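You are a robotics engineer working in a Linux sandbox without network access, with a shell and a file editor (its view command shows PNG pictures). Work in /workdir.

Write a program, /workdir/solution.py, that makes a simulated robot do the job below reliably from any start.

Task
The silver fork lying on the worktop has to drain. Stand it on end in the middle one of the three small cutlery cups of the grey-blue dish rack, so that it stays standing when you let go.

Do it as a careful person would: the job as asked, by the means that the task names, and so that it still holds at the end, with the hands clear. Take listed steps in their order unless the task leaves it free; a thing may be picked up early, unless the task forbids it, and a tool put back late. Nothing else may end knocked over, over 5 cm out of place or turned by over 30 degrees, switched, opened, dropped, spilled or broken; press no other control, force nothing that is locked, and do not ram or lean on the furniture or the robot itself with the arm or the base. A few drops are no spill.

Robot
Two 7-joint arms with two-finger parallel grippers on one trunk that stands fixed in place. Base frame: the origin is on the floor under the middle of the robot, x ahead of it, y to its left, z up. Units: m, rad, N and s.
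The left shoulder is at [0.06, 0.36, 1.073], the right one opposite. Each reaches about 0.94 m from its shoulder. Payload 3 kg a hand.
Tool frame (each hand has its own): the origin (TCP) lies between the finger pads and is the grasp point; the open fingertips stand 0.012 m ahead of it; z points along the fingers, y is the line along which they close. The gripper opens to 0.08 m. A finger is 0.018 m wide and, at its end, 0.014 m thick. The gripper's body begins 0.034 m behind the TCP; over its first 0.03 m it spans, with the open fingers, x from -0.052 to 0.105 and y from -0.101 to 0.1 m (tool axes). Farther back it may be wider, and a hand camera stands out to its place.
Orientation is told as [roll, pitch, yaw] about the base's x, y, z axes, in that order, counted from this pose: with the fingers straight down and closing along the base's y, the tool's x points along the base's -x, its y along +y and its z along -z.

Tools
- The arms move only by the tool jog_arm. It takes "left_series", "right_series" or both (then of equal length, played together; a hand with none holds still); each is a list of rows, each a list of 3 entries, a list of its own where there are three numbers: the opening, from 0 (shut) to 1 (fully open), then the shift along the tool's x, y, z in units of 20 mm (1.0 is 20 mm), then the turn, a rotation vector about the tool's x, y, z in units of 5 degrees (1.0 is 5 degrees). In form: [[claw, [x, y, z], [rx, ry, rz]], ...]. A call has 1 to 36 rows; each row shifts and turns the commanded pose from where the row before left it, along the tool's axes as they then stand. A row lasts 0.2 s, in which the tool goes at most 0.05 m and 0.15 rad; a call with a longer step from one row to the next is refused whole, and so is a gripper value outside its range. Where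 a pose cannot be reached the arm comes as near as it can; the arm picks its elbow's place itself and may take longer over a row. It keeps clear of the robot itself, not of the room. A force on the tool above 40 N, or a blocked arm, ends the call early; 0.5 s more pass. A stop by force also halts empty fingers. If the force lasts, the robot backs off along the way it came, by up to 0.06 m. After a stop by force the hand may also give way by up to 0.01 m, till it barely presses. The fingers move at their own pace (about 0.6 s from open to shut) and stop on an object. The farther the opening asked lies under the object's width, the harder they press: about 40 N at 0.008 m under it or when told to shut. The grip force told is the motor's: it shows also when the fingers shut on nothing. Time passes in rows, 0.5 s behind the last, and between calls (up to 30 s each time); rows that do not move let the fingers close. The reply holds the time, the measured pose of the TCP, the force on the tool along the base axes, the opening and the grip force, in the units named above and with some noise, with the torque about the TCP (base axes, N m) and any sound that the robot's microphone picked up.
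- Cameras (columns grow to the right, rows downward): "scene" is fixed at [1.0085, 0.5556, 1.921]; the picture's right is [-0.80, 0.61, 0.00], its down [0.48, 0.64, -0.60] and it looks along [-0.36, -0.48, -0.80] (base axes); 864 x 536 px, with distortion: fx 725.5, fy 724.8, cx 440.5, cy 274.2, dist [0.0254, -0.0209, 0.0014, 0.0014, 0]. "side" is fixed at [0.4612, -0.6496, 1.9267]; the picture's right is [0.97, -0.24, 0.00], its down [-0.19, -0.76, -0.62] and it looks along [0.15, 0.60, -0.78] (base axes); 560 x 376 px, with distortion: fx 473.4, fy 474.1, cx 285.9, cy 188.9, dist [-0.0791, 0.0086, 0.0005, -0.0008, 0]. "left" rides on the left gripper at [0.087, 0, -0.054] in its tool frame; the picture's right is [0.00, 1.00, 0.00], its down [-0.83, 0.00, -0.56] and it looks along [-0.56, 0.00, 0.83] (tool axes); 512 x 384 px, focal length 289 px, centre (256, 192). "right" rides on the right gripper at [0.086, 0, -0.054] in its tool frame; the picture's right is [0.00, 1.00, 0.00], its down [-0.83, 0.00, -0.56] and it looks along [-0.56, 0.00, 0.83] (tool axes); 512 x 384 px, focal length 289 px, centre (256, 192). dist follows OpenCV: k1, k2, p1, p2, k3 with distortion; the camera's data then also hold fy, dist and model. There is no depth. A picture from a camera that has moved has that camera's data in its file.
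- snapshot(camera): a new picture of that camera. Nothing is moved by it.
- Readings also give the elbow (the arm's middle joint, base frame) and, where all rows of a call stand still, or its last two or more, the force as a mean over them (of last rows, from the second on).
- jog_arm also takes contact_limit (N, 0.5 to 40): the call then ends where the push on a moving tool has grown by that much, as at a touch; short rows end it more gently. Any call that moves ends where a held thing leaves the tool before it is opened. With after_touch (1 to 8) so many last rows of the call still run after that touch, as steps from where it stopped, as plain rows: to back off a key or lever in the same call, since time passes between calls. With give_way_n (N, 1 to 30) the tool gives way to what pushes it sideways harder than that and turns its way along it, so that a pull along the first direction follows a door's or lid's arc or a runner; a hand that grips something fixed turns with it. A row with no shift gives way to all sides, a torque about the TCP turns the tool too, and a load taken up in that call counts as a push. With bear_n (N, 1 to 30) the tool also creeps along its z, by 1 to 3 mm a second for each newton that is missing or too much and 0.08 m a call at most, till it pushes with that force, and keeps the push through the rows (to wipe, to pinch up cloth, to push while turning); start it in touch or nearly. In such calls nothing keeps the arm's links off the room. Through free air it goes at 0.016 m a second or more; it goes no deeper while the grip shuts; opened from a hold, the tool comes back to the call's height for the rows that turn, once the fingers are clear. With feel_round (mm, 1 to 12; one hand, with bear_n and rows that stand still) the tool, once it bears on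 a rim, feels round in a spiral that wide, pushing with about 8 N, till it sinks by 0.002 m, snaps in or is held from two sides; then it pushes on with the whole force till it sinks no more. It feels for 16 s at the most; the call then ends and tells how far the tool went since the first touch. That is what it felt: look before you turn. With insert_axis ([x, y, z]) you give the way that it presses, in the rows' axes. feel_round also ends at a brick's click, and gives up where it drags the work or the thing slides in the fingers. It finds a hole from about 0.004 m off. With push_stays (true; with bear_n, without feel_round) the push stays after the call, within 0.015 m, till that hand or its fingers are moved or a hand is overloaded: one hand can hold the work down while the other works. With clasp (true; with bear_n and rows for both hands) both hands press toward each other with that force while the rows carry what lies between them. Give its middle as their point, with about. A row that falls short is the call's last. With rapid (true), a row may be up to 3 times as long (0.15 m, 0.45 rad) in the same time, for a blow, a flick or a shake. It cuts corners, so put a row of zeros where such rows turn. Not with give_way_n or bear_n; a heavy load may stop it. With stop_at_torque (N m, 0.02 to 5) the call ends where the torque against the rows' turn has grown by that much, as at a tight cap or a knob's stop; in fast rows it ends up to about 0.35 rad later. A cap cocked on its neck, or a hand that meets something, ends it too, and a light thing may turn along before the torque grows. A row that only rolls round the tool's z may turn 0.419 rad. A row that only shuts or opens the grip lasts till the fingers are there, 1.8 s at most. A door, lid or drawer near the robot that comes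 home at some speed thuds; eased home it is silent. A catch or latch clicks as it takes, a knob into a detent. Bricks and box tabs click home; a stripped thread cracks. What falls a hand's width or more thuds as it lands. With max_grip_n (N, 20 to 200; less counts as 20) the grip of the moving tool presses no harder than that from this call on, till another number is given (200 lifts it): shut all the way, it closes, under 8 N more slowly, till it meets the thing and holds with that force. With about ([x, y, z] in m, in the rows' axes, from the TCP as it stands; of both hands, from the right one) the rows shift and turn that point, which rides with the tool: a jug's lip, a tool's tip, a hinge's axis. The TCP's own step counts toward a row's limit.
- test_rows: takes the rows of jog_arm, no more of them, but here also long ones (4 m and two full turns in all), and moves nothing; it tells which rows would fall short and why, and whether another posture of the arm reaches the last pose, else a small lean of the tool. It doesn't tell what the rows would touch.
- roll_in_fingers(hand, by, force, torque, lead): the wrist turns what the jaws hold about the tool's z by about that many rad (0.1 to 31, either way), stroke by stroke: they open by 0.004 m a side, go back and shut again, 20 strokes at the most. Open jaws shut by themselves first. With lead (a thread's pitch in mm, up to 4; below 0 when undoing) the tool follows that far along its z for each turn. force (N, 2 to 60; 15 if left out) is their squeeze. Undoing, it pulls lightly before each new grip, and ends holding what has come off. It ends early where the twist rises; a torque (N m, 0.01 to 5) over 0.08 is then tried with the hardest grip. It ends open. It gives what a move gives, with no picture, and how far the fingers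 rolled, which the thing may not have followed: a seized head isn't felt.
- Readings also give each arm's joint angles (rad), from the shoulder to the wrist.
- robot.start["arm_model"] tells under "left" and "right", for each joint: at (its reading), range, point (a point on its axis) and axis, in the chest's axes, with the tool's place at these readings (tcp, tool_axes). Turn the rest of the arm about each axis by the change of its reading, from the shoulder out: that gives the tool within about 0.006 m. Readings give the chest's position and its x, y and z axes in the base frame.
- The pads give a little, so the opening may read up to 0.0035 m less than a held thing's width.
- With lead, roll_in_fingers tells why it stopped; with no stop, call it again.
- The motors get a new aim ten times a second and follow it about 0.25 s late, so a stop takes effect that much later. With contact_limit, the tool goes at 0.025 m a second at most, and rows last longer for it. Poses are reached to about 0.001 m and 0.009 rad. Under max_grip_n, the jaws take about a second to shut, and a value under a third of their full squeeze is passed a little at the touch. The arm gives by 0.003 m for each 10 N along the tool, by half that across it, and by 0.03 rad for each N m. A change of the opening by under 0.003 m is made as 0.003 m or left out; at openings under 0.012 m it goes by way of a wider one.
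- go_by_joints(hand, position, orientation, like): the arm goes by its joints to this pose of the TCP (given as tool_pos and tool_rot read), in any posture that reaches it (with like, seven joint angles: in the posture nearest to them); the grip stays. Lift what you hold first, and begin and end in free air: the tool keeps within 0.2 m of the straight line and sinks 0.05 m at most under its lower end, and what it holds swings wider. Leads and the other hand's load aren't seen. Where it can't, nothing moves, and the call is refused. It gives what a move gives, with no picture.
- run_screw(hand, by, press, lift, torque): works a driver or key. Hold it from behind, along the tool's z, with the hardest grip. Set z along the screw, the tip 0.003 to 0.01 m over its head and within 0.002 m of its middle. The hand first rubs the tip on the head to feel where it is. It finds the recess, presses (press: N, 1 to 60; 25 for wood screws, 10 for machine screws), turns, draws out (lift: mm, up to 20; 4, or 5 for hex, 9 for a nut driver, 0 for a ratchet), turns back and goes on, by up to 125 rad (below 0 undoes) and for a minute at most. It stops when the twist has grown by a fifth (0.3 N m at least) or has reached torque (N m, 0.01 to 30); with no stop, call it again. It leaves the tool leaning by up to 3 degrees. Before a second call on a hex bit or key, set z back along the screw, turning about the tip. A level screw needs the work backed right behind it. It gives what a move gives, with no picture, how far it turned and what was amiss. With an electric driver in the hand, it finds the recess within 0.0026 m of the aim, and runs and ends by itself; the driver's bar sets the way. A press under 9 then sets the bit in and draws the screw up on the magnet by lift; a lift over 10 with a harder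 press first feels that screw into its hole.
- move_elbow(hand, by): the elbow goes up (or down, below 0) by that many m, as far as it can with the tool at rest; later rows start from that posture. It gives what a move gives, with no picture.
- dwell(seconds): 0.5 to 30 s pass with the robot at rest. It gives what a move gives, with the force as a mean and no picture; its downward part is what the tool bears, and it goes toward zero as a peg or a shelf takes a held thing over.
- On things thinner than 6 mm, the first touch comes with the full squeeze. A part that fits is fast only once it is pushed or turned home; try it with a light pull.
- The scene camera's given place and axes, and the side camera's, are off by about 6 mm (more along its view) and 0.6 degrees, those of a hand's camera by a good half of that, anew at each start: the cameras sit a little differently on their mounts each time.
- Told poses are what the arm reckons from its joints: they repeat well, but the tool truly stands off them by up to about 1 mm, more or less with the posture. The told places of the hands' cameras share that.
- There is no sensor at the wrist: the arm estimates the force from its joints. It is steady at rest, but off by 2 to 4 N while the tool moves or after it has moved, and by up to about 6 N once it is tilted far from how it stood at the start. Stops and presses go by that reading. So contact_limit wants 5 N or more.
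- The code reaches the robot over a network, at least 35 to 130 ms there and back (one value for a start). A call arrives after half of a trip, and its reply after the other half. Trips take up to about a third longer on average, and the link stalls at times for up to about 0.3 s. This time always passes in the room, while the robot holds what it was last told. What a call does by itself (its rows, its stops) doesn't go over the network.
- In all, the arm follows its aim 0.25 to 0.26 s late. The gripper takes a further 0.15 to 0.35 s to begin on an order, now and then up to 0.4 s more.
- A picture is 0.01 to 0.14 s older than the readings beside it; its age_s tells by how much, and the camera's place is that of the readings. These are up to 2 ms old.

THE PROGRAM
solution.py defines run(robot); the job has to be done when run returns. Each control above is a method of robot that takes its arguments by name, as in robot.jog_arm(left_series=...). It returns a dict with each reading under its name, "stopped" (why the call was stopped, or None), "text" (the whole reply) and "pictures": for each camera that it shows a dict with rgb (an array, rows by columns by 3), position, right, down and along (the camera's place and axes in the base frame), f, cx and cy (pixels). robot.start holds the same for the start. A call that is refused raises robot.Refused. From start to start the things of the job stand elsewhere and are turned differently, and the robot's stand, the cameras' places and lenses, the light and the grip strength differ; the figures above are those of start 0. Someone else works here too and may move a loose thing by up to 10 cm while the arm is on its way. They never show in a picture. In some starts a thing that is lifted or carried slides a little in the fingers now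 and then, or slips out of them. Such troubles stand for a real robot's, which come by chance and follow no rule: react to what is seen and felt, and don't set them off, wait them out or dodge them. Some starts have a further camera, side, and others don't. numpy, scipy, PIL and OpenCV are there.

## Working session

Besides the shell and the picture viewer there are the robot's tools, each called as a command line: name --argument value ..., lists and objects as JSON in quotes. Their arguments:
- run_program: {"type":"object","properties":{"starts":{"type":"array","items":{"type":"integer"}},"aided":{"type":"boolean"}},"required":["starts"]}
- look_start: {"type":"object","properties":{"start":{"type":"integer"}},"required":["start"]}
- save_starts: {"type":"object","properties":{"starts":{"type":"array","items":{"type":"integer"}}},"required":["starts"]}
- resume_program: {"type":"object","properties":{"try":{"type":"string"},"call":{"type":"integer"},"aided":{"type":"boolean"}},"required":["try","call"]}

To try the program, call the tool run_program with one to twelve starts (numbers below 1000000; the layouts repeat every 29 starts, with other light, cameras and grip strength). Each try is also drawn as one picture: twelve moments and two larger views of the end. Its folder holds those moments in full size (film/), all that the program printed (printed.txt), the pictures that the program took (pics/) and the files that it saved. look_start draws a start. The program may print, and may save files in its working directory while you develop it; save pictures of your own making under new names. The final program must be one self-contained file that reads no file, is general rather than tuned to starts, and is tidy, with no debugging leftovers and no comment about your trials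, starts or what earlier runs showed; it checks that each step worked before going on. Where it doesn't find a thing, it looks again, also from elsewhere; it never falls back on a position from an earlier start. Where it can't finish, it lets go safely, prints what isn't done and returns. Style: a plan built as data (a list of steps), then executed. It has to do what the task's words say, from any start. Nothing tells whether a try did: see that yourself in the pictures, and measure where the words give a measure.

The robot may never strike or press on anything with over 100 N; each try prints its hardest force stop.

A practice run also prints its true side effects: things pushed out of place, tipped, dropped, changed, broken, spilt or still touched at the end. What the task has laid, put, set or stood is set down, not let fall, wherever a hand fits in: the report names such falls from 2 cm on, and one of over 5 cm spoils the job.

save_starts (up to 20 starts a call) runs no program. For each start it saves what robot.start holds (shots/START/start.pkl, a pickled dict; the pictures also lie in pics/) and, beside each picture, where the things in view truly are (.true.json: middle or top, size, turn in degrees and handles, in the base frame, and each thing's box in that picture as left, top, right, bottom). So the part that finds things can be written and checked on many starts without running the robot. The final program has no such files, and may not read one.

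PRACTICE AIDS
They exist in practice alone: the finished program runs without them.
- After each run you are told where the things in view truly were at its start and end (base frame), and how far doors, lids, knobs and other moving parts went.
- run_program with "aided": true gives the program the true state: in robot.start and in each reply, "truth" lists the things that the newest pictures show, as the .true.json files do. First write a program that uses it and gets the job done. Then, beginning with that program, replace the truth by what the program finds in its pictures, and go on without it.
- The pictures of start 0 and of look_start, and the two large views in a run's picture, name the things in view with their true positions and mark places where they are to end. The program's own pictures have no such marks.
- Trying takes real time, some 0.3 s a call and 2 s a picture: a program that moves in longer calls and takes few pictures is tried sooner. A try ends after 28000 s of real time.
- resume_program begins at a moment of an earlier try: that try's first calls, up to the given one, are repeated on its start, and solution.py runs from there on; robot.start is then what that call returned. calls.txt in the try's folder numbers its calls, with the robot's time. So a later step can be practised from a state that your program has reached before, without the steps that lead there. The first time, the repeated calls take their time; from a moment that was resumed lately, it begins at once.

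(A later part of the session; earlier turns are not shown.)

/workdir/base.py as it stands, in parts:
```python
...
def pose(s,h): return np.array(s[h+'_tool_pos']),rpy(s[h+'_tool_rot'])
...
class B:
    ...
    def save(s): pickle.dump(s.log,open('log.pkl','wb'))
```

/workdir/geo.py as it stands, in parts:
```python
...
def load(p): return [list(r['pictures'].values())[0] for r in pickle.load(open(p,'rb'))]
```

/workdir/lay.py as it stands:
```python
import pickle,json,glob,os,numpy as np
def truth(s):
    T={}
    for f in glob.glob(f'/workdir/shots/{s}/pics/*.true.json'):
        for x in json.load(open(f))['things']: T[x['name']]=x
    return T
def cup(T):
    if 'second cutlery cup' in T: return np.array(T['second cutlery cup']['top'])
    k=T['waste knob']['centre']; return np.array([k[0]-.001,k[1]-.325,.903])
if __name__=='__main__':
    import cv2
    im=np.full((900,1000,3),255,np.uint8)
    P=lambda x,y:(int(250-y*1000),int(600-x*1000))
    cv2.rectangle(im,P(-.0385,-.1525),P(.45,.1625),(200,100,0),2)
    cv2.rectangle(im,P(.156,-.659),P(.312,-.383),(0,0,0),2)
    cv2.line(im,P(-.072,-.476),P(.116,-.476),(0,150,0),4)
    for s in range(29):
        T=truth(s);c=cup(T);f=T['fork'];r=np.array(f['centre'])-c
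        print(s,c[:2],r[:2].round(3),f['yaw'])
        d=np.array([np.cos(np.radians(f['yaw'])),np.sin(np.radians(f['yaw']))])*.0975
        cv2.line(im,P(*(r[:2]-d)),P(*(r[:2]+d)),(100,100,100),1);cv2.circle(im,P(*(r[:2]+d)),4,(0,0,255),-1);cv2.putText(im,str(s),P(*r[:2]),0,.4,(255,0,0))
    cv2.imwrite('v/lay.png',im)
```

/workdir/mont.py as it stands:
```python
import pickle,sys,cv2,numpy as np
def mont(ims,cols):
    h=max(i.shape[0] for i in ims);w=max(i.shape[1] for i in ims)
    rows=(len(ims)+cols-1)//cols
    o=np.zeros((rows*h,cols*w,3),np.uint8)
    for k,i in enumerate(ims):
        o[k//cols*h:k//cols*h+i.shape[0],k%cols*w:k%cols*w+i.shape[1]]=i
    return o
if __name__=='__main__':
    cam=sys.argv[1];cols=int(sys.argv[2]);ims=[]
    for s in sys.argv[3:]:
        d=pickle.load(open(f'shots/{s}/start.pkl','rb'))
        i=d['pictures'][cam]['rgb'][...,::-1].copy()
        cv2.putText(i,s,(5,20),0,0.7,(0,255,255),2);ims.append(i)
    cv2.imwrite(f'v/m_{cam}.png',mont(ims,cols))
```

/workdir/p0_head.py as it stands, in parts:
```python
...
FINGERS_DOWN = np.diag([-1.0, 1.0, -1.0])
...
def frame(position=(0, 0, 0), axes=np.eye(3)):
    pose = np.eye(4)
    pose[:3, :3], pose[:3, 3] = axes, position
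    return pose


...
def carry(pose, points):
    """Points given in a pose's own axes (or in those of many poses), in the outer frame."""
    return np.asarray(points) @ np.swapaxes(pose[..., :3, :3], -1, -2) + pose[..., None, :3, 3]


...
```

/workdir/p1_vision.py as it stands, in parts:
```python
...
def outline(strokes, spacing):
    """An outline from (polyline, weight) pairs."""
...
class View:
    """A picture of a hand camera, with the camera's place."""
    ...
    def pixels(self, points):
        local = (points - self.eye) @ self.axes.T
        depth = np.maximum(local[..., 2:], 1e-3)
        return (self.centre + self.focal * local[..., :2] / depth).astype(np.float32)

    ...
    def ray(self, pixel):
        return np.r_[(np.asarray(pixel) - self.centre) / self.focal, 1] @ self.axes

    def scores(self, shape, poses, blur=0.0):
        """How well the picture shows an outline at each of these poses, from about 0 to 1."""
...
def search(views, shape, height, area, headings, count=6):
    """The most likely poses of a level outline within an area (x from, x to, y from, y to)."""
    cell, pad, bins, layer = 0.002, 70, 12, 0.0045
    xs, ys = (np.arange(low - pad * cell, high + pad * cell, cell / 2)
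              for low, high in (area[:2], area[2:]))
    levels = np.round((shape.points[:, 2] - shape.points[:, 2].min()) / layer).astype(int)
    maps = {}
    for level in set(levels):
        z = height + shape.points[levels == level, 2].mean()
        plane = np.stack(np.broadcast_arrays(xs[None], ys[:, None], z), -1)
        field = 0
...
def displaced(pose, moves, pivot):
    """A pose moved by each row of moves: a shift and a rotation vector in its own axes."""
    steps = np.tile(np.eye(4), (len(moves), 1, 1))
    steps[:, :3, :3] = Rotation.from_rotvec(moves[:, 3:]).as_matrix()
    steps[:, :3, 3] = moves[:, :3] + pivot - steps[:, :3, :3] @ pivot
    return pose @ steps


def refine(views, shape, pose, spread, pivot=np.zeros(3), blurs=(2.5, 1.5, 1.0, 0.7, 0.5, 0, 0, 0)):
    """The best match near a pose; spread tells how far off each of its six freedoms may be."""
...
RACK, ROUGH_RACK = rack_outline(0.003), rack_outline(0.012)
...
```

View /workdir/start0/pics/000_scene.png

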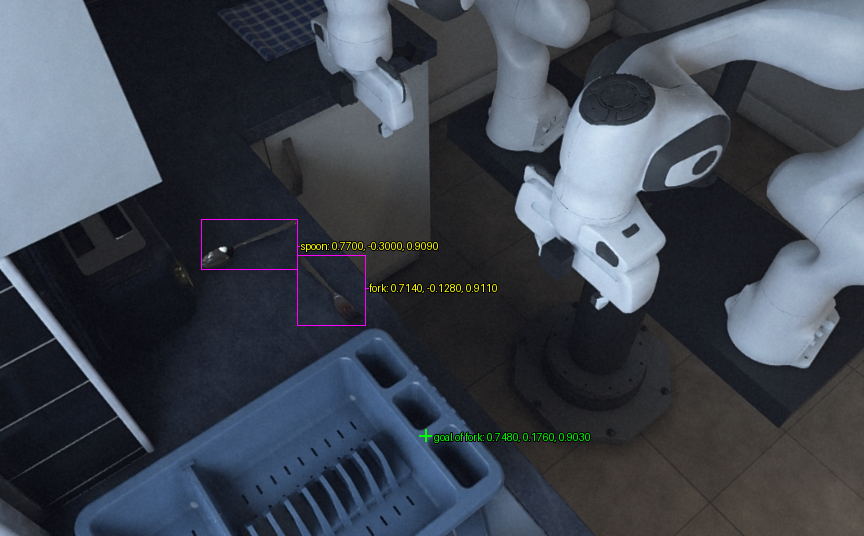

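View /workdir/v/lay.png

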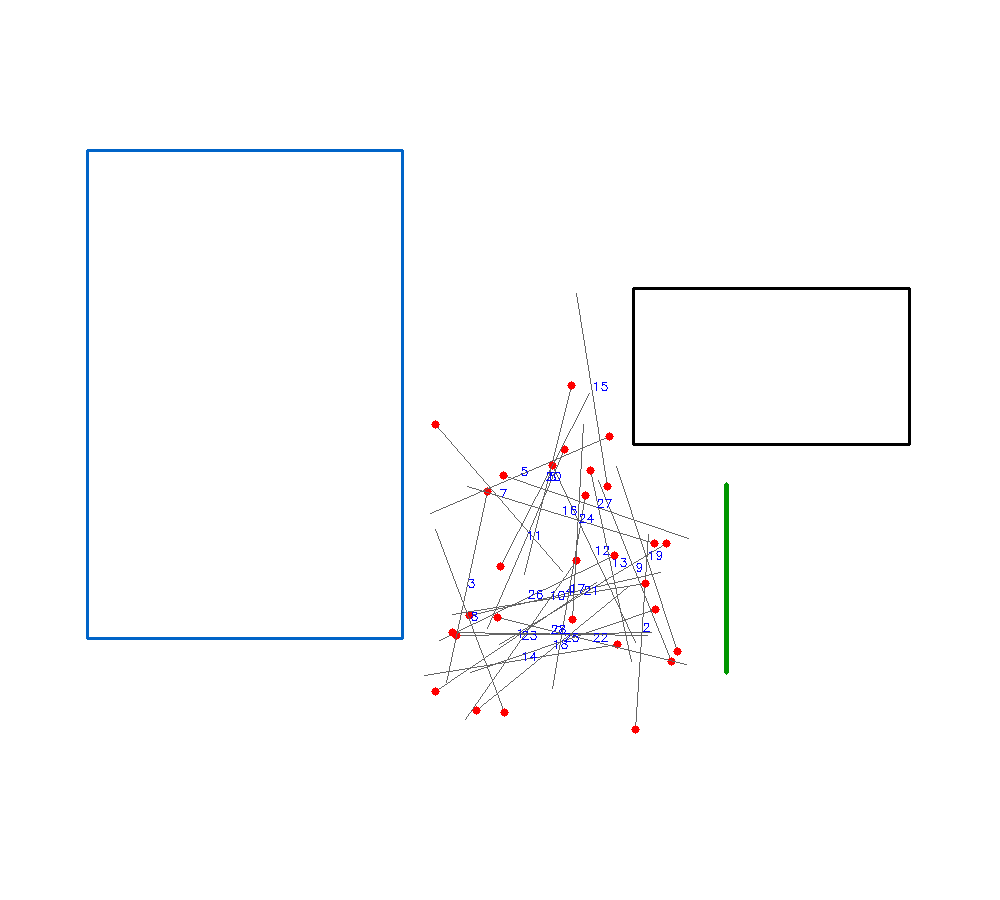

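```bash
cd /workdir && cat t3.py && cat > t4.py <<'EOF'
import pickle,cv2,numpy as np
# align all start pictures on the finger region and average them
ims=[]
for s in range(40):
    d=pickle.load(open(f'shots/{s}/start.pkl','rb'))
    for h in ('left','right'):
        ims.append((s,h,d['pictures'][h]['rgb']))
from mont import mont
o=[cv2.resize(i[0:260,:,::-1],None,fx=.75,fy=.75,interpolation=cv2.INTER_AREA) for s,h,i in ims[:24]]
cv2.imwrite('v/a.png',mont(o,4))
EOF
python t4.py
```

```text
import pickle
exec(open('p0_head.py').read()+open('p1_vision.py').read())
from mont import mont
def tool(d,h): return frame(d[h+'_tool_pos'],Rotation.from_euler('xyz',d[h+'_tool_rot']).as_matrix()@FINGERS_DOWN)
ims=[]
for s,h in ((1,'left'),(4,'right'),(8,'left'),(12,'right')):
    d=pickle.load(open(f'shots/{s}/start.pkl','rb'));v=View(d['pictures'][h]);T=tool(d,h)
    im=cv2.resize((255*(v.rgb[260:,:,::-1]/255.)**.6).astype(np.uint8),None,fx=4,fy=4,interpolation=cv2.INTER_CUBIC)
    for sg in (-1,1):
        for p in [(.009,.0415,.012),(.009,.054,.012),(.009,.0415,-.006),(.009,.054,-.006),(-.009,.0415,.012),(-.009,.0415,-.006),(.0105,.066,-.025)]:
            u=(v.pixels(carry(T,[np.array(p)*[1,sg,1]]))[0]+.5-[0,260])*4
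            cv2.circle(im,tuple(u.astype(int)),2,(0,0,255),-1)
    ims.append(np.hstack([im[:,:760],im[:,-760:]]))
cv2.imwrite('v/a.png',mont(ims[:3],1))
```

View /workdir/v/a.png

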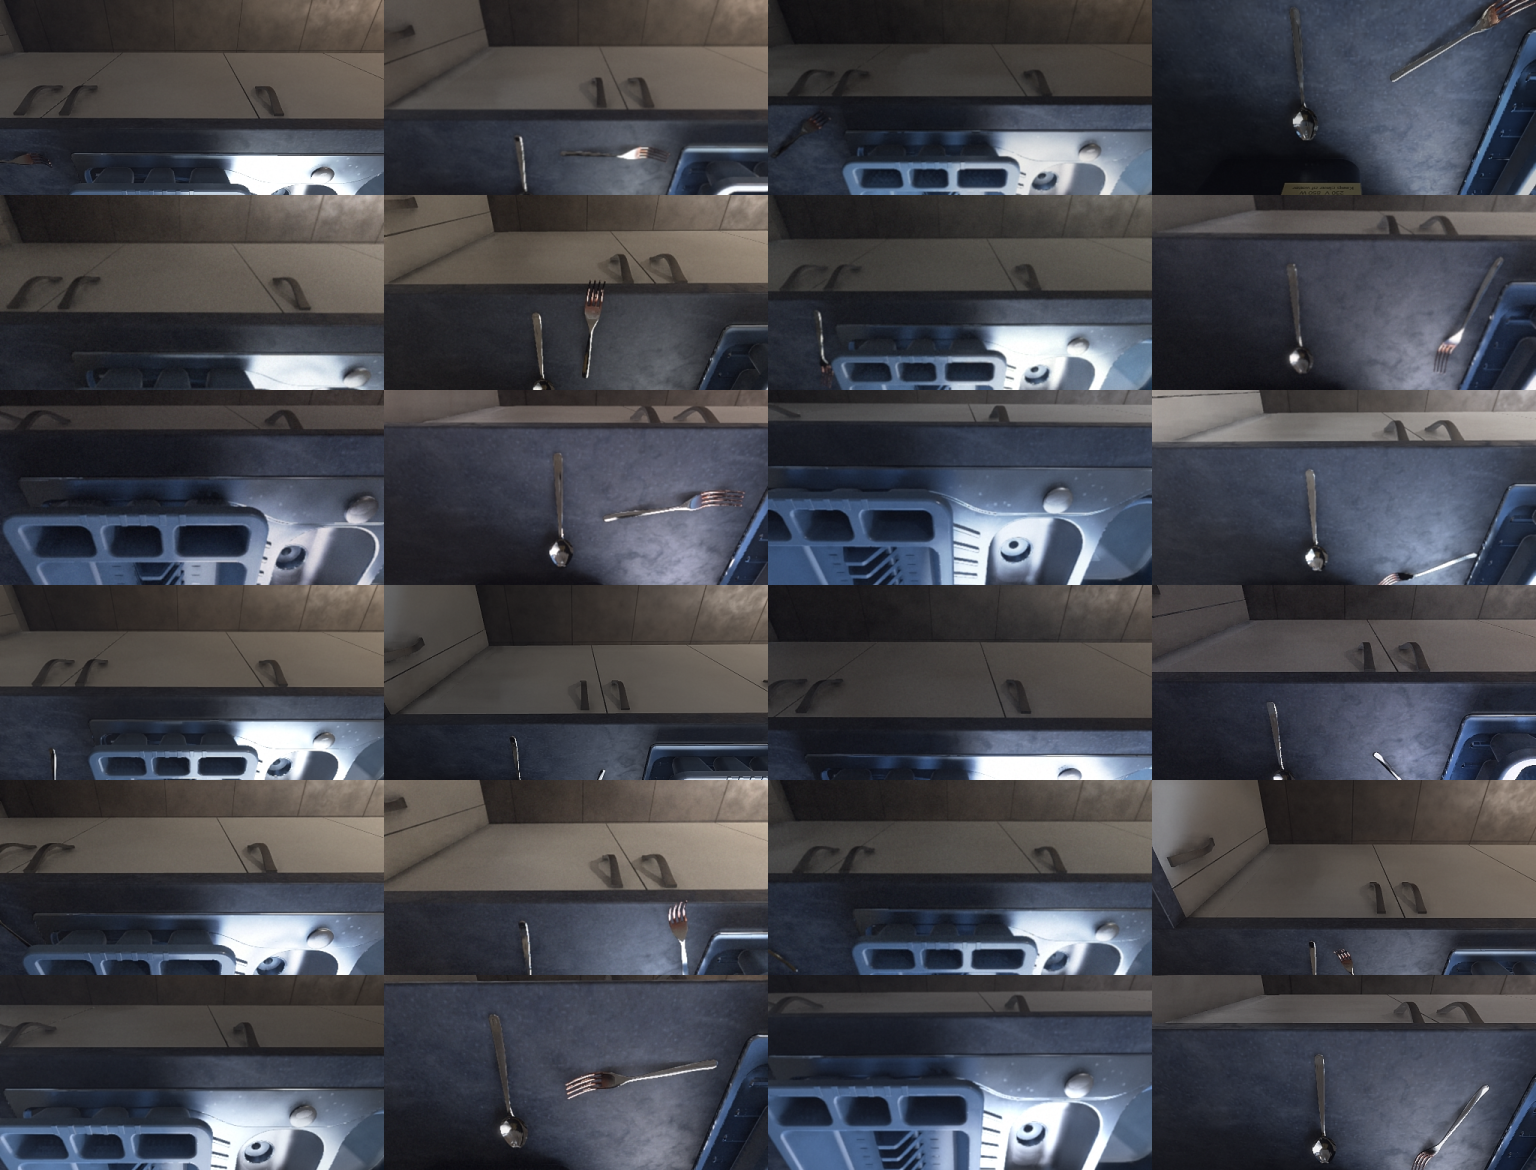

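```bash
cd /workdir && cat > t4.py <<'EOF'
import pickle,cv2,numpy as np
exec(open('p0_head.py').read()+open('p1_vision.py').read())
V=[]
for s in range(40):
    d=pickle.load(open(f'shots/{s}/start.pkl','rb'))
    for h in ('left','right'):
        V.append(View(d['pictures'][h]))
# per finger: align by edge field correlation, iterate the mean
out=[];SH=[]
for (x0,x1) in ((40,180),(332,472)):
    y0,y1=280,360;m=24
    F=[cv2.copyMakeBorder(v.edges,0,40,0,0,0) for v in V];I=[cv2.copyMakeBorder(v.rgb,0,40,0,0,0) for v in V]
    T=F[3][y0:y1,x0:x1]
    for it in range(5):
        sh=[]
        for f in F:
            r=cv2.matchTemplate(f[y0-m:y1+m,x0-m:x1+m],T,cv2.TM_CCORR);j,i=np.unravel_index(r.argmax(),r.shape);sh.append((i-m,j-m))
        sh=np.array(sh);sh0=np.round(sh.mean(0)).astype(int);s2=sh-0
        T=np.mean([f[y0+j:y1+j,x0+i:x1+i] for f,(i,j) in zip(F,s2)],0)
    print(sh.mean(0),sh.std(0));SH.append(sh)
    A=np.mean([f[y0+j-10:y1+j+24,x0+i:x1+i] for f,(i,j) in zip(I,s2)],0)
    E=np.mean([f[y0+j-10:y1+j+24,x0+i:x1+i] for f,(i,j) in zip(F,s2)],0)
    A=(255*(A/A.max())**.7).astype(np.uint8)[...,::-1];E=np.dstack([np.clip(np.linalg.norm(E,axis=2)*300,0,255).astype(np.uint8)]*3)
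    out.append(cv2.resize(np.vstack([A,E]),None,fx=5,fy=5,interpolation=cv2.INTER_CUBIC))
cv2.imwrite('v/a.png',np.hstack(out));np.save('v/sh.npy',np.array(SH))
print((SH[0]-SH[1]).std(0))
EOF
python t4.py
```

```text
[21.375  -0.4375] [3.96350539 9.84612075]
[ 8.7875 -1.175 ] [8.84829609 7.60554896]
[9.30550073 7.92108539]
```

View /workdir/v/a.png

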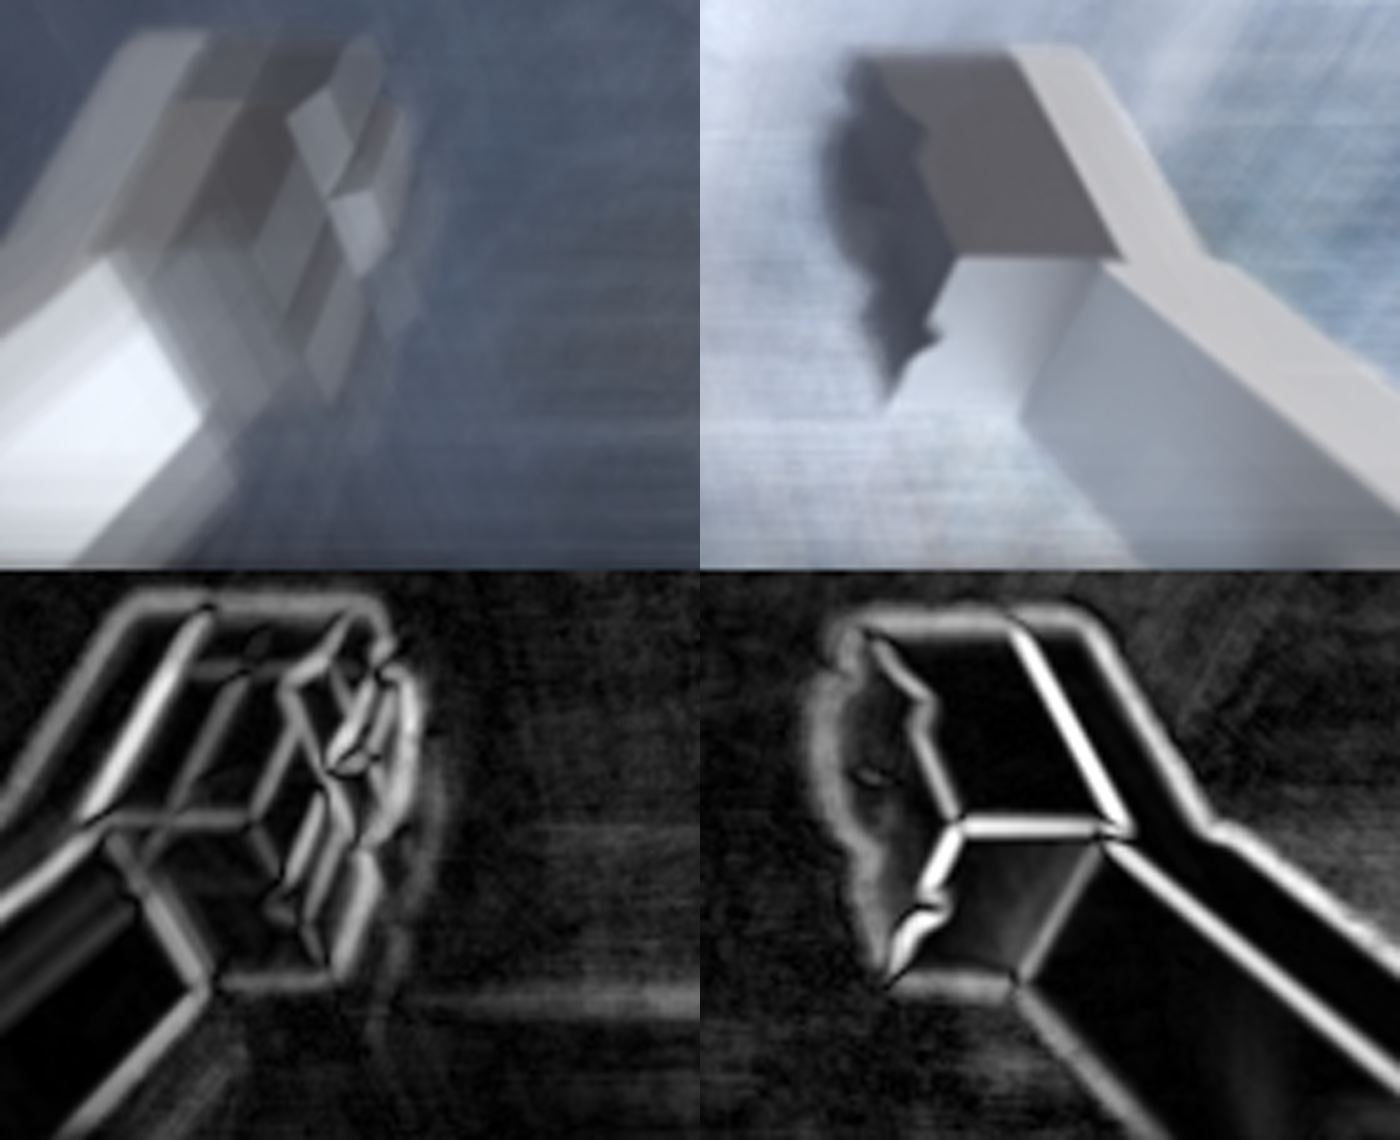

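```bash
cd /workdir && sed -i 's/cell, pad, bins, layer = 0.002, 70,/cell, pad, bins, layer = 0.002, 90,/' p1_vision.py && cat > t5.py <<'EOF'
import pickle,time
exec(open('p0_head.py').read()+open('p1_vision.py').read())
from lay import truth,cup
np.set_printoptions(precision=1,suppress=True,linewidth=200)
def tool(d,h): return frame(d[h+'_tool_pos'],Rotation.from_euler('xyz',d[h+'_tool_rot']).as_matrix()@FINGERS_DOWN)
d=pickle.load(open(f'shots/0/start.pkl','rb'));v=View(d['pictures']['right']);T=tool(d,'right');Ti=np.linalg.inv(T)
e=carry(Ti,[v.eye])[0];print(e*1e3)
def bp(u,w,x):
    r=Ti[:3,:3]@v.ray([(u-700)/5+340.79-.5,w/5+268.8-.5]);return (e+r*(x-e[0])/r[0])*1e3
for n,(u,w,x) in dict(a=(865,50,.009),b=(1008,48,.009),c=(1080,48,.009),d=(960,257,.009),e=(1120,260,.009),f=(1205,258,.009),g=(888,410,-.009),h=(1020,413,-.009),i=(1100,265,.009),j=(1400,510,.0095),k=(1225,265,.009),l=(1400,385,.0095),m=(1140,565,-.0095),n=(920,150,.009),o=(925,122,.009)).items(): print(n,bp(u,w,x))
EOF
python t5.py
```

```text
[ 87.   -0.5 -53.2]
a [ 9.  38.7 10.1]
b [ 9.  48.3 10.3]
c [ 9.  53.1 10.3]
d [ 9.  39.2 -4.7]
e [ 9.  48.4 -4.9]
f [ 9.  53.4 -4.8]
g [-9.  39.5 -4.3]
h [-9.  48.  -4.5]
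i [ 9.  47.1 -5.2]
j [  9.5  55.7 -18.6]
k [ 9.  54.4 -5.2]
l [  9.5  59.7 -12.4]
m [ -9.5  51.7 -13.2]
n [ 9.  39.6  2.4]
o [ 9.  40.6  4.5]
```

```bash
cd /workdir && cat > t5.py <<'EOF'
import pickle,time
exec(open('p0_head.py').read()+open('p1_vision.py').read())
from lay import truth,cup
np.set_printoptions(precision=1,suppress=True,linewidth=200)
def tool(d,h): return frame(d[h+'_tool_pos'],Rotation.from_euler('xyz',d[h+'_tool_rot']).as_matrix()@FINGERS_DOWN)
L=[[(9,39.6,2.4),(9,39.6,-4.7),(9,48.4,-4.7)],[(9,39.5,10.3),(9,53.2,10.3),(9,53.4,-4.7),(9.5,61.5,-15)],
   [(9,48.4,10.3),(9,48.4,-4.7)],[(9,47.1,-5.2),(9.5,55.7,-18.6)],[(9,39.6,-4.7),(-9,39.6,-4.7),(-9,48,-4.7),(-9.5,51.7,-13.2)],[(9,47.1,-5.2),(-9,48,-4.7)]]
F=outline([(np.array(l)*[1,s,1]/1000,1.) for l in L for s in (-1,1)],.001)
R=[];ims=[];from mont import mont
for s in range(40):
    d=pickle.load(open(f'shots/{s}/start.pkl','rb'))
    for h in ('left','right'):
        v=View(d['pictures'][h]);T=tool(d,h);t=time.time()
        g=np.array(list(itertools.product(np.arange(-.012,.0121,.001),repeat=3)))
        P=displaced(T,np.c_[g,0*g],np.zeros(3));sc=v.scores(F,P,1.2)
        m=refine([v],F,P[sc.argmax()],(.001,.001,.001,0,0,0),blurs=(1,.5,0,0,0))
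        off=(np.linalg.inv(T)@m.pose)[:3,3];told=carry(np.linalg.inv(T),[v.eye])[0]
        R.append(np.r_[told,told-off]*1e3);print(s,h,'%.2f'%m.score,told*1e3,(told-off)*1e3,'%.1f'%(time.time()-t))
        if s<4:
            im=cv2.resize((255*(v.rgb[250:,:,::-1]/255.)**.6).astype(np.uint8),None,fx=3,fy=3,interpolation=cv2.INTER_CUBIC)
            for u in (v.pixels(carry(m.pose,F.points))+.5-[0,250])*3: cv2.circle(im,tuple(u.astype(int)),1,(0,0,255),-1)
            ims.append(im)
R=np.array(R);print(R.mean(0),R.std(0));cv2.imwrite('v/a.png',mont(ims[:3],1))
EOF
python t5.py
```

```text
0 left 0.72 [ 86.    0.3 -53.2] [ 87.1   3.  -46.7] 1.7
0 right 0.76 [ 87.   -0.5 -53.2] [ 87.4  -0.4 -52.1] 1.4
1 left 0.63 [ 86.2  -0.7 -53.4] [ 83.7  -3.7 -52.9] 1.3
1 right 0.72 [ 87.1   1.5 -53.1] [ 80.8   5.6 -49.1] 1.6
2 left 0.58 [ 86.8  -0.6 -53.5] [ 88.5  -0.3 -54.5] 1.6
2 right 0.72 [ 86.9   0.8 -53.5] [ 83.1   0.2 -46.8] 1.3
3 left 0.62 [ 87.5   0.3 -53.2] [ 85.8  -0.6 -53.7] 1.4
3 right 0.62 [ 85.5  -0.3 -53. ] [ 85.    0.4 -52.2] 1.2
4 left 0.60 [ 87.   -0.7 -52.9] [ 82.5   1.5 -51.3] 1.3
4 right 0.66 [ 85.9   1.1 -53.1] [ 85.9   1.9 -52.4] 1.6
5 left 0.68 [ 87.3  -0.1 -53.1] [ 85.5  -2.1 -52.1] 1.5
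5 right 0.72 [ 85.4  -0.6 -53.3] [ 83.3   0.9 -51.7] 1.3
6 left 0.71 [ 85.9  -0.6 -53.1] [ 88.4  -0.2 -57.7] 1.5
6 right 0.78 [ 87.3   0.9 -53.2] [ 88.5   1.5 -56.3] 1.5
7 left 0.68 [ 87.2   0.7 -53.1] [ 88.4   0.3 -53.4] 1.4
7 right 0.75 [ 86.4  -1.2 -53.1] [ 89.3  -2.9 -52. ] 1.2
8 left 0.72 [ 87.7  -0.6 -53.3] [ 80.   -4.6 -49.1] 1.4
8 right 0.75 [ 85.3   0.6 -52.8] [ 87.7   1.9 -54. ] 1.3
9 left 0.64 [ 86.8  -0.7 -53.1] [ 84.5   1.7 -53.5] 1.4
9 right 0.78 [ 86.8   1.5 -53.1] [ 89.1  -0.6 -51.3] 1.4
10 left 0.66 [ 86.8  -0.8 -52.9] [ 90.1   2.2 -55.3] 1.3
10 right 0.67 [ 86.6   1.3 -53.2] [ 84.8  -3.3 -50.5] 1.5
11 left 0.66 [ 85.8  -0.4 -53.2] [ 85.9  -3.2 -53.6] 1.3
11 right 0.73 [ 87.8   0.2 -53. ] [ 91.9  -0.1 -56.3] 1.2
12 left 0.61 [ 85.7  -0.2 -53.2] [ 88.6  -0.7 -58.1] 1.5
12 right 0.71 [ 87.9   0.2 -53.2] [ 80.9  -1.  -50.6] 1.3
13 left 0.59 [ 87.2   0.6 -53.3] [ 87.3   1.3 -52.5] 1.2
13 right 0.79 [ 85.9  -0.5 -52.8] [ 83.7  -0.4 -57.2] 1.5
14 left 0.56 [ 87.3   0.4 -53.1] [ 88.2   1.5 -52.8] 1.3
14 right 0.73 [ 85.7  -0.5 -53. ] [ 85.3   1.7 -53.9] 1.3
15 left 0.69 [ 86.9  -0.8 -53.1] [ 86.9  -0.2 -50.5] 1.4
15 right 0.71 [ 85.9   0.8 -53. ] [ 84.5   3.7 -51.6] 1.3
16 left 0.67 [ 86.1  -0.4 -53.1] [ 86.4   1.  -55. ] 1.2
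16 right 0.77 [ 87.1   0.8 -53. ] [ 84.1  -2.5 -50.5] 1.5
17 left 0.67 [ 86.8  -0.6 -53.1] [ 86.    3.8 -51.6] 1.3
17 right 0.72 [ 86.1   0.6 -53. ] [ 89.8   1.5 -48.2] 1.3
18 left 0.65 [ 86.9   0.6 -53. ] [ 86.8   1.1 -55.3] 1.6
18 right 0.78 [ 85.5  -1.4 -53. ] [ 82.7   0.3 -51. ] 1.3
19 left 0.66 [ 87.3  -0.  -53.2] [ 85.3  -1.7 -49.8] 1.3
19 right 0.69 [ 85.7   0.4 -53.2] [ 82.1   0.8 -51.2] 1.6
20 left 0.74 [ 87.4   0.3 -53.1] [ 89.9  -1.6 -56.9] 1.5
20 right 0.68 [ 85.5  -0.2 -53. ] [ 85.9   2.7 -51.2] 1.3
21 left 0.60 [ 87.4  -0.3 -53.1] [ 81.2   0.9 -50.4] 1.3
21 right 0.79 [ 85.4   0.8 -53. ] [ 90.3   3.2 -54. ] 1.4
22 left 0.67 [ 87.6   0.1 -53.2] [ 82.9   0.7 -50.5] 1.3
22 right 0.77 [ 85.4  -0.7 -52.9] [ 87.    0.2 -49. ] 1.3
23 left 0.63 [ 87.1   0.8 -53.1] [ 84.1   1.1 -50.5] 1.5
23 right 0.68 [ 85.7  -1.  -53.2] [ 85.   -0.8 -56.5] 1.4
24 left 0.73 [ 85.5   0.4 -52.9] [ 87.7  -1.9 -57.4] 1.3
24 right 0.78 [ 88.   -0.2 -53.2] [ 78.4  -3.9 -47.5] 1.5
25 left 0.65 [ 86.8  -0.6 -53.2] [ 87.    5.4 -58.3] 1.4
25 right 0.74 [ 86.4   1.  -53.2] [ 86.7   2.5 -51. ] 1.3
26 left 0.69 [ 86.2   0.5 -53.2] [ 88.2  -2.7 -54.4] 1.6
26 right 0.70 [ 87.4  -1.  -53.3] [ 85.1  -0.7 -55.3] 1.4
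27 left 0.64 [ 85.6   0.1 -53.2] [ 87.2   3.1 -57.2] 1.3
27 right 0.65 [ 87.8  -0.4 -53.1] [ 86.    2.8 -48.9] 1.6
28 left 0.72 [ 86.9   1.  -52.9] [ 86.   -1.3 -50.6] 1.4
28 right 0.78 [ 86.   -1.5 -53. ] [ 86.8  -0.2 -53.7] 1.4
29 left 0.69 [ 86.8   0.5 -53.1] [ 84.1   2.4 -51.1] 1.5
29 right 0.73 [ 86.2  -0.8 -52.9] [ 85.7  -2.2 -42.9] 1.3
30 left 0.71 [ 86.4   0.6 -53.2] [ 89.6   1.  -55.3] 1.2
30 right 0.79 [ 87.3  -1.1 -53.1] [ 85.2   2.1 -51.1] 1.5
31 left 0.71 [ 86.2   0.8 -53. ] [ 91.3  -2.  -58.2] 1.2
31 right 0.76 [ 87.4  -0.9 -53. ] [ 86.9   1.1 -52.8] 1.2
32 left 0.71 [ 86.6   0.6 -53.3] [ 84.7  -0.2 -48.9] 1.5
32 right 0.74 [ 86.6  -0.8 -53.4] [ 83.2   2.6 -51.5] 1.5
33 left 0.75 [ 86.3  -0.7 -53.1] [ 83.2  -2.1 -50.8] 1.3
33 right 0.75 [ 87.    1.2 -53.1] [ 84.7  -2.4 -49. ] 1.4
34 left 0.64 [ 86.9  -1.  -53.2] [ 86.8  -1.3 -56.2] 1.3
34 right 0.76 [ 87.    1.7 -53.1] [ 83.4   1.6 -50.5] 1.2
35 left 0.70 [ 87.4  -0.4 -52.8] [ 82.3   1.1 -51.9] 1.5
35 right 0.81 [ 85.4   0.2 -53.1] [ 77.5  -1.6 -47.8] 1.4
36 left 0.75 [ 86.6   0.5 -52.9] [ 89.4  -1.9 -59.8] 1.2
36 right 0.67 [ 86.6  -0.9 -53.1] [ 83.   -4.  -47.3] 1.4
37 left 0.76 [ 87.4   0.1 -53.4] [ 81.8  -0.4 -49.4] 1.4
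37 right 0.69 [ 85.1   0.  -52.8] [ 91.5   1.  -58.5] 1.2
38 left 0.61 [ 87.5   0.  -53.1] [ 83.5   0.3 -47.2] 1.5
38 right 0.74 [ 85.3  -0.4 -52.7] [ 91.1  -3.3 -55.7] 1.3
39 left 0.69 [ 86.9   0.5 -53.1] [ 86.9   1.6 -54.1] 1.2
39 right 0.76 [ 85.9  -0.7 -53.3] [ 86.4   1.  -50. ] 1.4
[ 86.6  -0.  -53.1  85.8   0.2 -52.4] [0.8 0.7 0.2 2.9 2.1 3.3]
```

View /workdir/v/a.png

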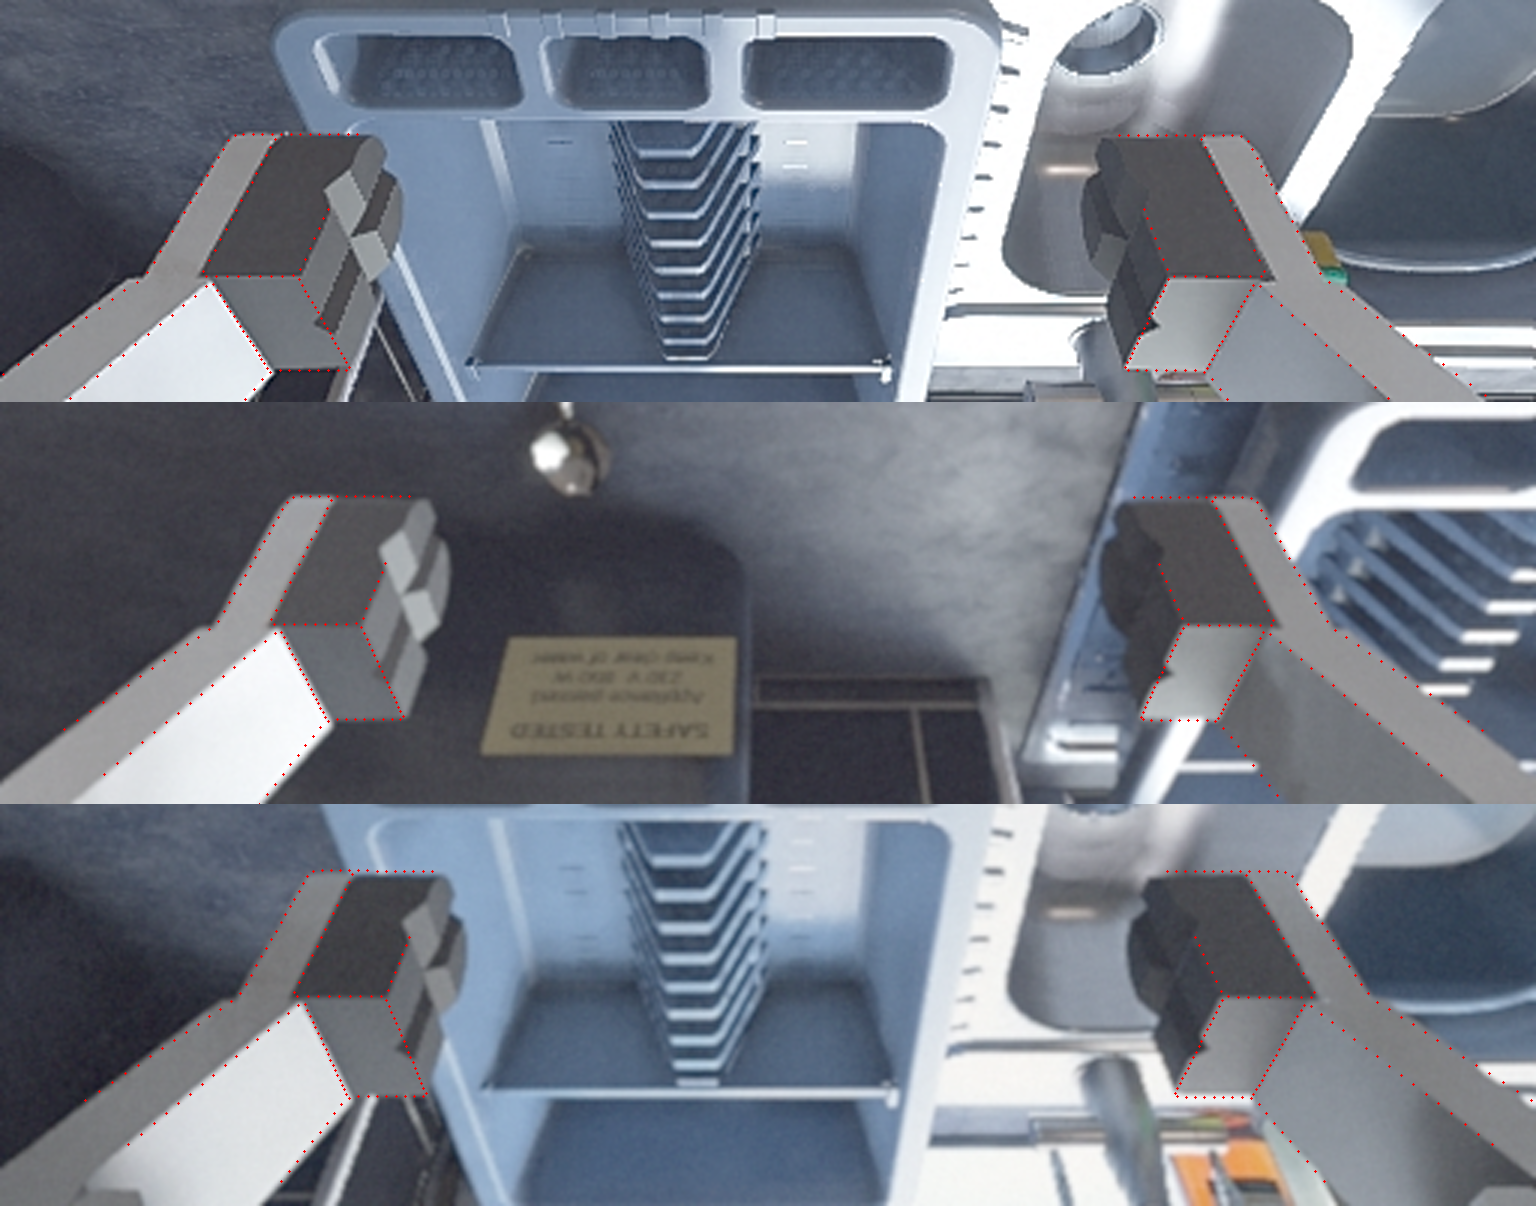

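```bash
cd /workdir && cat > t6.py <<'EOF'
import pickle,time
exec(open('p0_head.py').read()+open('p1_vision.py').read())
from lay import truth,cup
np.set_printoptions(precision=1,suppress=True,linewidth=200)
def tool(d,h): return frame(d[h+'_tool_pos'],Rotation.from_euler('xyz',d[h+'_tool_rot']).as_matrix()@FINGERS_DOWN)
for r in pickle.load(open('runs/007_start15/log.pkl','rb')):
    p=r['pictures']['right'];print(carry(np.linalg.inv(tool(r['tag'],'right')),[p['position']])[0]*1e3,p['age_s'])
d=pickle.load(open(f'shots/15/start.pkl','rb'));print(carry(np.linalg.inv(tool(d,'right')),[d['pictures']['right']['position']])[0]*1e3)
L=[[(9,40,2.4),(9,40,-4.7),(9,48.9,-4.7)],[(9,40,10.3),(9,53.7,10.3),(9,53.9,-4.7),(9.5,62.1,-15)],
   [(9,48.9,10.3),(9,48.9,-4.7)],[(9,47.6,-5.2),(9.5,56.3,-18.6)],[(9,40,-4.7),(-9,40,-4.7),(-9,48.5,-4.7),(-9.5,52.2,-13.2)],[(9,47.6,-5.2),(-9,48.5,-4.7)]]
F=outline([(np.array(l)*[1,s,1]/1000,1.) for l in L for s in (-1,1)],.0015)
R=[]
for s in range(40):
    d=pickle.load(open(f'shots/{s}/start.pkl','rb'));h='left';c=cup(truth(s))
    v=View(d['pictures'][h]);T=tool(d,h)
    g=np.array(list(itertools.product(np.arange(-.012,.0121,.0015),repeat=3)))
    P=displaced(T,np.c_[g,0*g],np.zeros(3));sc=v.scores(F,P,1.5)
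    m=refine([v],F,P[sc.argmax()],(.001,.001,.001,0,0,0),blurs=(1,.5,0,0,0))
    v2=View(d['pictures'][h],T[:3,3]-m.pose[:3,3]);o=[]
    for w in (v,v2):
        r=refine([w],RACK,frame(c+[0,0,.085]),(.005,.005,0,0,0,.01));r2=refine([w],RACK,r.pose,(.002,.002,.003,0,0,.01))
        o+=[*(r.pose[:2,3]-c[:2])*1e3,*(r2.pose[:3,3]-c-[0,0,.085])*1e3]
    R.append(o);print(s,'%.2f %.2f'%(m.score,r2.score),np.array(o))
print(np.median(R,0),np.std(R,0))
EOF
python t6.py
```

```text
[ 86.9   1.  -52.6] 0.111
[ 87.    0.5 -52.6] 0.116
[ 87.3   0.7 -52.8] 0.109
[ 87.7   0.7 -53. ] 0.12
[ 85.9   0.8 -53. ]
0 0.73 0.85 [ 8.6 -0.9  6.5 -1.5  2.4 -0.1  2.5  0.   2.5 -0.1]
1 0.64 0.82 [-1.5  5.2 -0.8  5.  -0.9  0.3  2.3  0.9  2.  -0.8]
2 0.59 0.68 [-0.1  2.1  2.2  2.1 -2.  -0.9  2.4  0.8  2.2 -1.4]
3 0.63 0.78 [-1.5  4.2 -0.6  3.9 -1.2  0.1  3.   0.7  2.8 -0.8]
4 0.61 0.69 [-4.  -0.8 -3.6 -0.9 -0.5 -1.   1.7 -0.   1.3 -1.5]
5 0.69 0.74 [-3.   4.6 -2.   4.4 -1.5 -2.4  2.6 -1.   2.2 -2.1]
6 0.72 0.87 [-3.8  1.2 -0.8  1.  -3.2 -2.   1.  -1.6  0.9 -0.4]
7 0.70 0.60 [ 1.1  1.1  1.6  0.9 -0.4  0.2 -0.1  0.2 -0.  -0. ]
8 0.73 0.80 [-7.7  6.1 -7.7  6.1 -0.  -4.8  3.7 -2.5  2.8 -2.2]
9 0.65 0.81 [-2.4 -1.1 -1.3 -1.4 -1.1  0.1  1.1  0.6  1.  -0.6]
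10 0.67 0.80 [ 0.8 -1.9  3.1 -1.9 -2.7 -0.7  1.1 -0.4  0.7 -0.4]
11 0.67 0.76 [ 1.7  6.2  2.6  5.8 -1.4  1.3  2.8  1.8  2.7 -0.7]
12 0.63 0.73 [-2.6  4.4 -0.2  3.8 -3.4 -2.5  3.3 -1.   3.2 -1.9]
13 0.60 0.74 [ 0.8 -0.5  1.1 -0.6 -0.4 -0.3  0.2  0.1  0.2 -0.5]
14 0.58 0.77 [ 2.3  2.8  3.2  2.4 -0.9  0.7  3.8  1.5  3.4 -0.8]
15 0.69 0.73 [ 2.5  1.1  1.7  1.6  0.9 -0.2  2.6  0.2  2.4 -0.6]
16 0.68 0.84 [-3.7  0.6 -2.4  0.4 -1.2 -2.2  1.5 -2.2  1.6  0.1]
17 0.68 0.71 [ 2.6 -3.9  1.9 -3.5  0.6  1.5  1.3  1.2  1.4  0.2]
18 0.66 0.81 [-4.   2.6 -1.9  2.2 -2.6 -2.3  2.6 -1.5  2.4 -0.8]
19 0.66 0.72 [ 0.1  2.4 -0.4  2.5  0.4 -2.   1.4 -0.7  1.2 -1.2]
20 0.75 0.82 [-3.3  5.8  0.9  6.  -4.2 -2.   3.9 -0.9  3.2 -1.4]
21 0.61 0.71 [-3.4  0.2 -4.3  0.6  1.1  0.3  2.2  0.7  2.  -0.6]
22 0.68 0.83 [ 0.1 -0.8 -1.7 -0.6  1.6  1.4  0.   1.2 -0.   0.2]
23 0.63 0.73 [-1.   0.3 -1.6  0.8  0.9 -0.2  1.8  0.2  1.5 -0.6]
24 0.75 0.84 [-5.2  4.9 -0.4  5.9 -5.2 -3.2  3.5 -1.7  3.1 -1.7]
25 0.67 0.76 [-4.9 -5.8  0.2 -4.1 -5.6 -0.7  1.9 -0.1  1.7 -0.8]
26 0.70 0.71 [-0.4  3.7  1.3  3.3 -1.5 -1.1 -0.2 -1.  -0.2 -0.2]
27 0.67 0.76 [ 0.2  1.   2.6  0.1 -3.   1.7  2.5  2.3  2.3 -0.6]
28 0.73 0.80 [ 1.1  3.7  0.9  4.   0.4 -0.5  2.2 -0.1  2.1 -0.5]
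29 0.70 0.55 [-3.2 -1.5 -2.4 -1.7 -0.5 -3.6  1.  -1.8  0.7 -1.2]
30 0.71 0.83 [ 2.4  3.1  4.2  2.4 -3.3 -0.1  3.1  0.7  2.6 -1.5]
31 0.73 0.78 [-1.3  2.   2.8  3.7 -3.7 -0.4  1.4  0.5  1.  -1.1]
32 0.71 0.75 [ 3.1  1.   1.4  1.7  1.7  0.1  2.1  0.4  1.9 -0.3]
33 0.77 0.78 [-0.8  3.4 -0.9  3.5  0.2 -0.2  1.7 -0.6  2.   0.5]
34 0.66 0.71 [ 0.4  1.9  2.7  3.  -3.7  2.   2.8  2.4  2.6 -0.7]
35 0.71 0.77 [-4.6 -0.4 -3.4 -0.2 -0.8 -1.   1.1  0.4  1.1 -0.8]
36 0.76 0.57 [-6.1  5.6 -2.1  6.9 -3.3  0.7  3.2  0.5  3.2  0.1]
37 0.77 0.81 [-2.6  0.6 -3.8  1.3  1.3 -1.2  2.  -0.5  1.7 -0.7]
38 0.63 0.82 [-0.4  2.1 -1.2  2.5  1.2 -1.4  4.5  0.1  3.8 -2.1]
39 0.69 0.76 [-2.6 -0.8 -0.6 -0.4 -2.2 -2.1  1.  -0.9  0.4 -1.3]
[-1.2  1.6 -0.4  1.9 -1.  -0.5  2.2  0.1  2.  -0.7] [3.  2.7 2.6 2.7 2.  1.5 1.1 1.1 1.  0.7]
```

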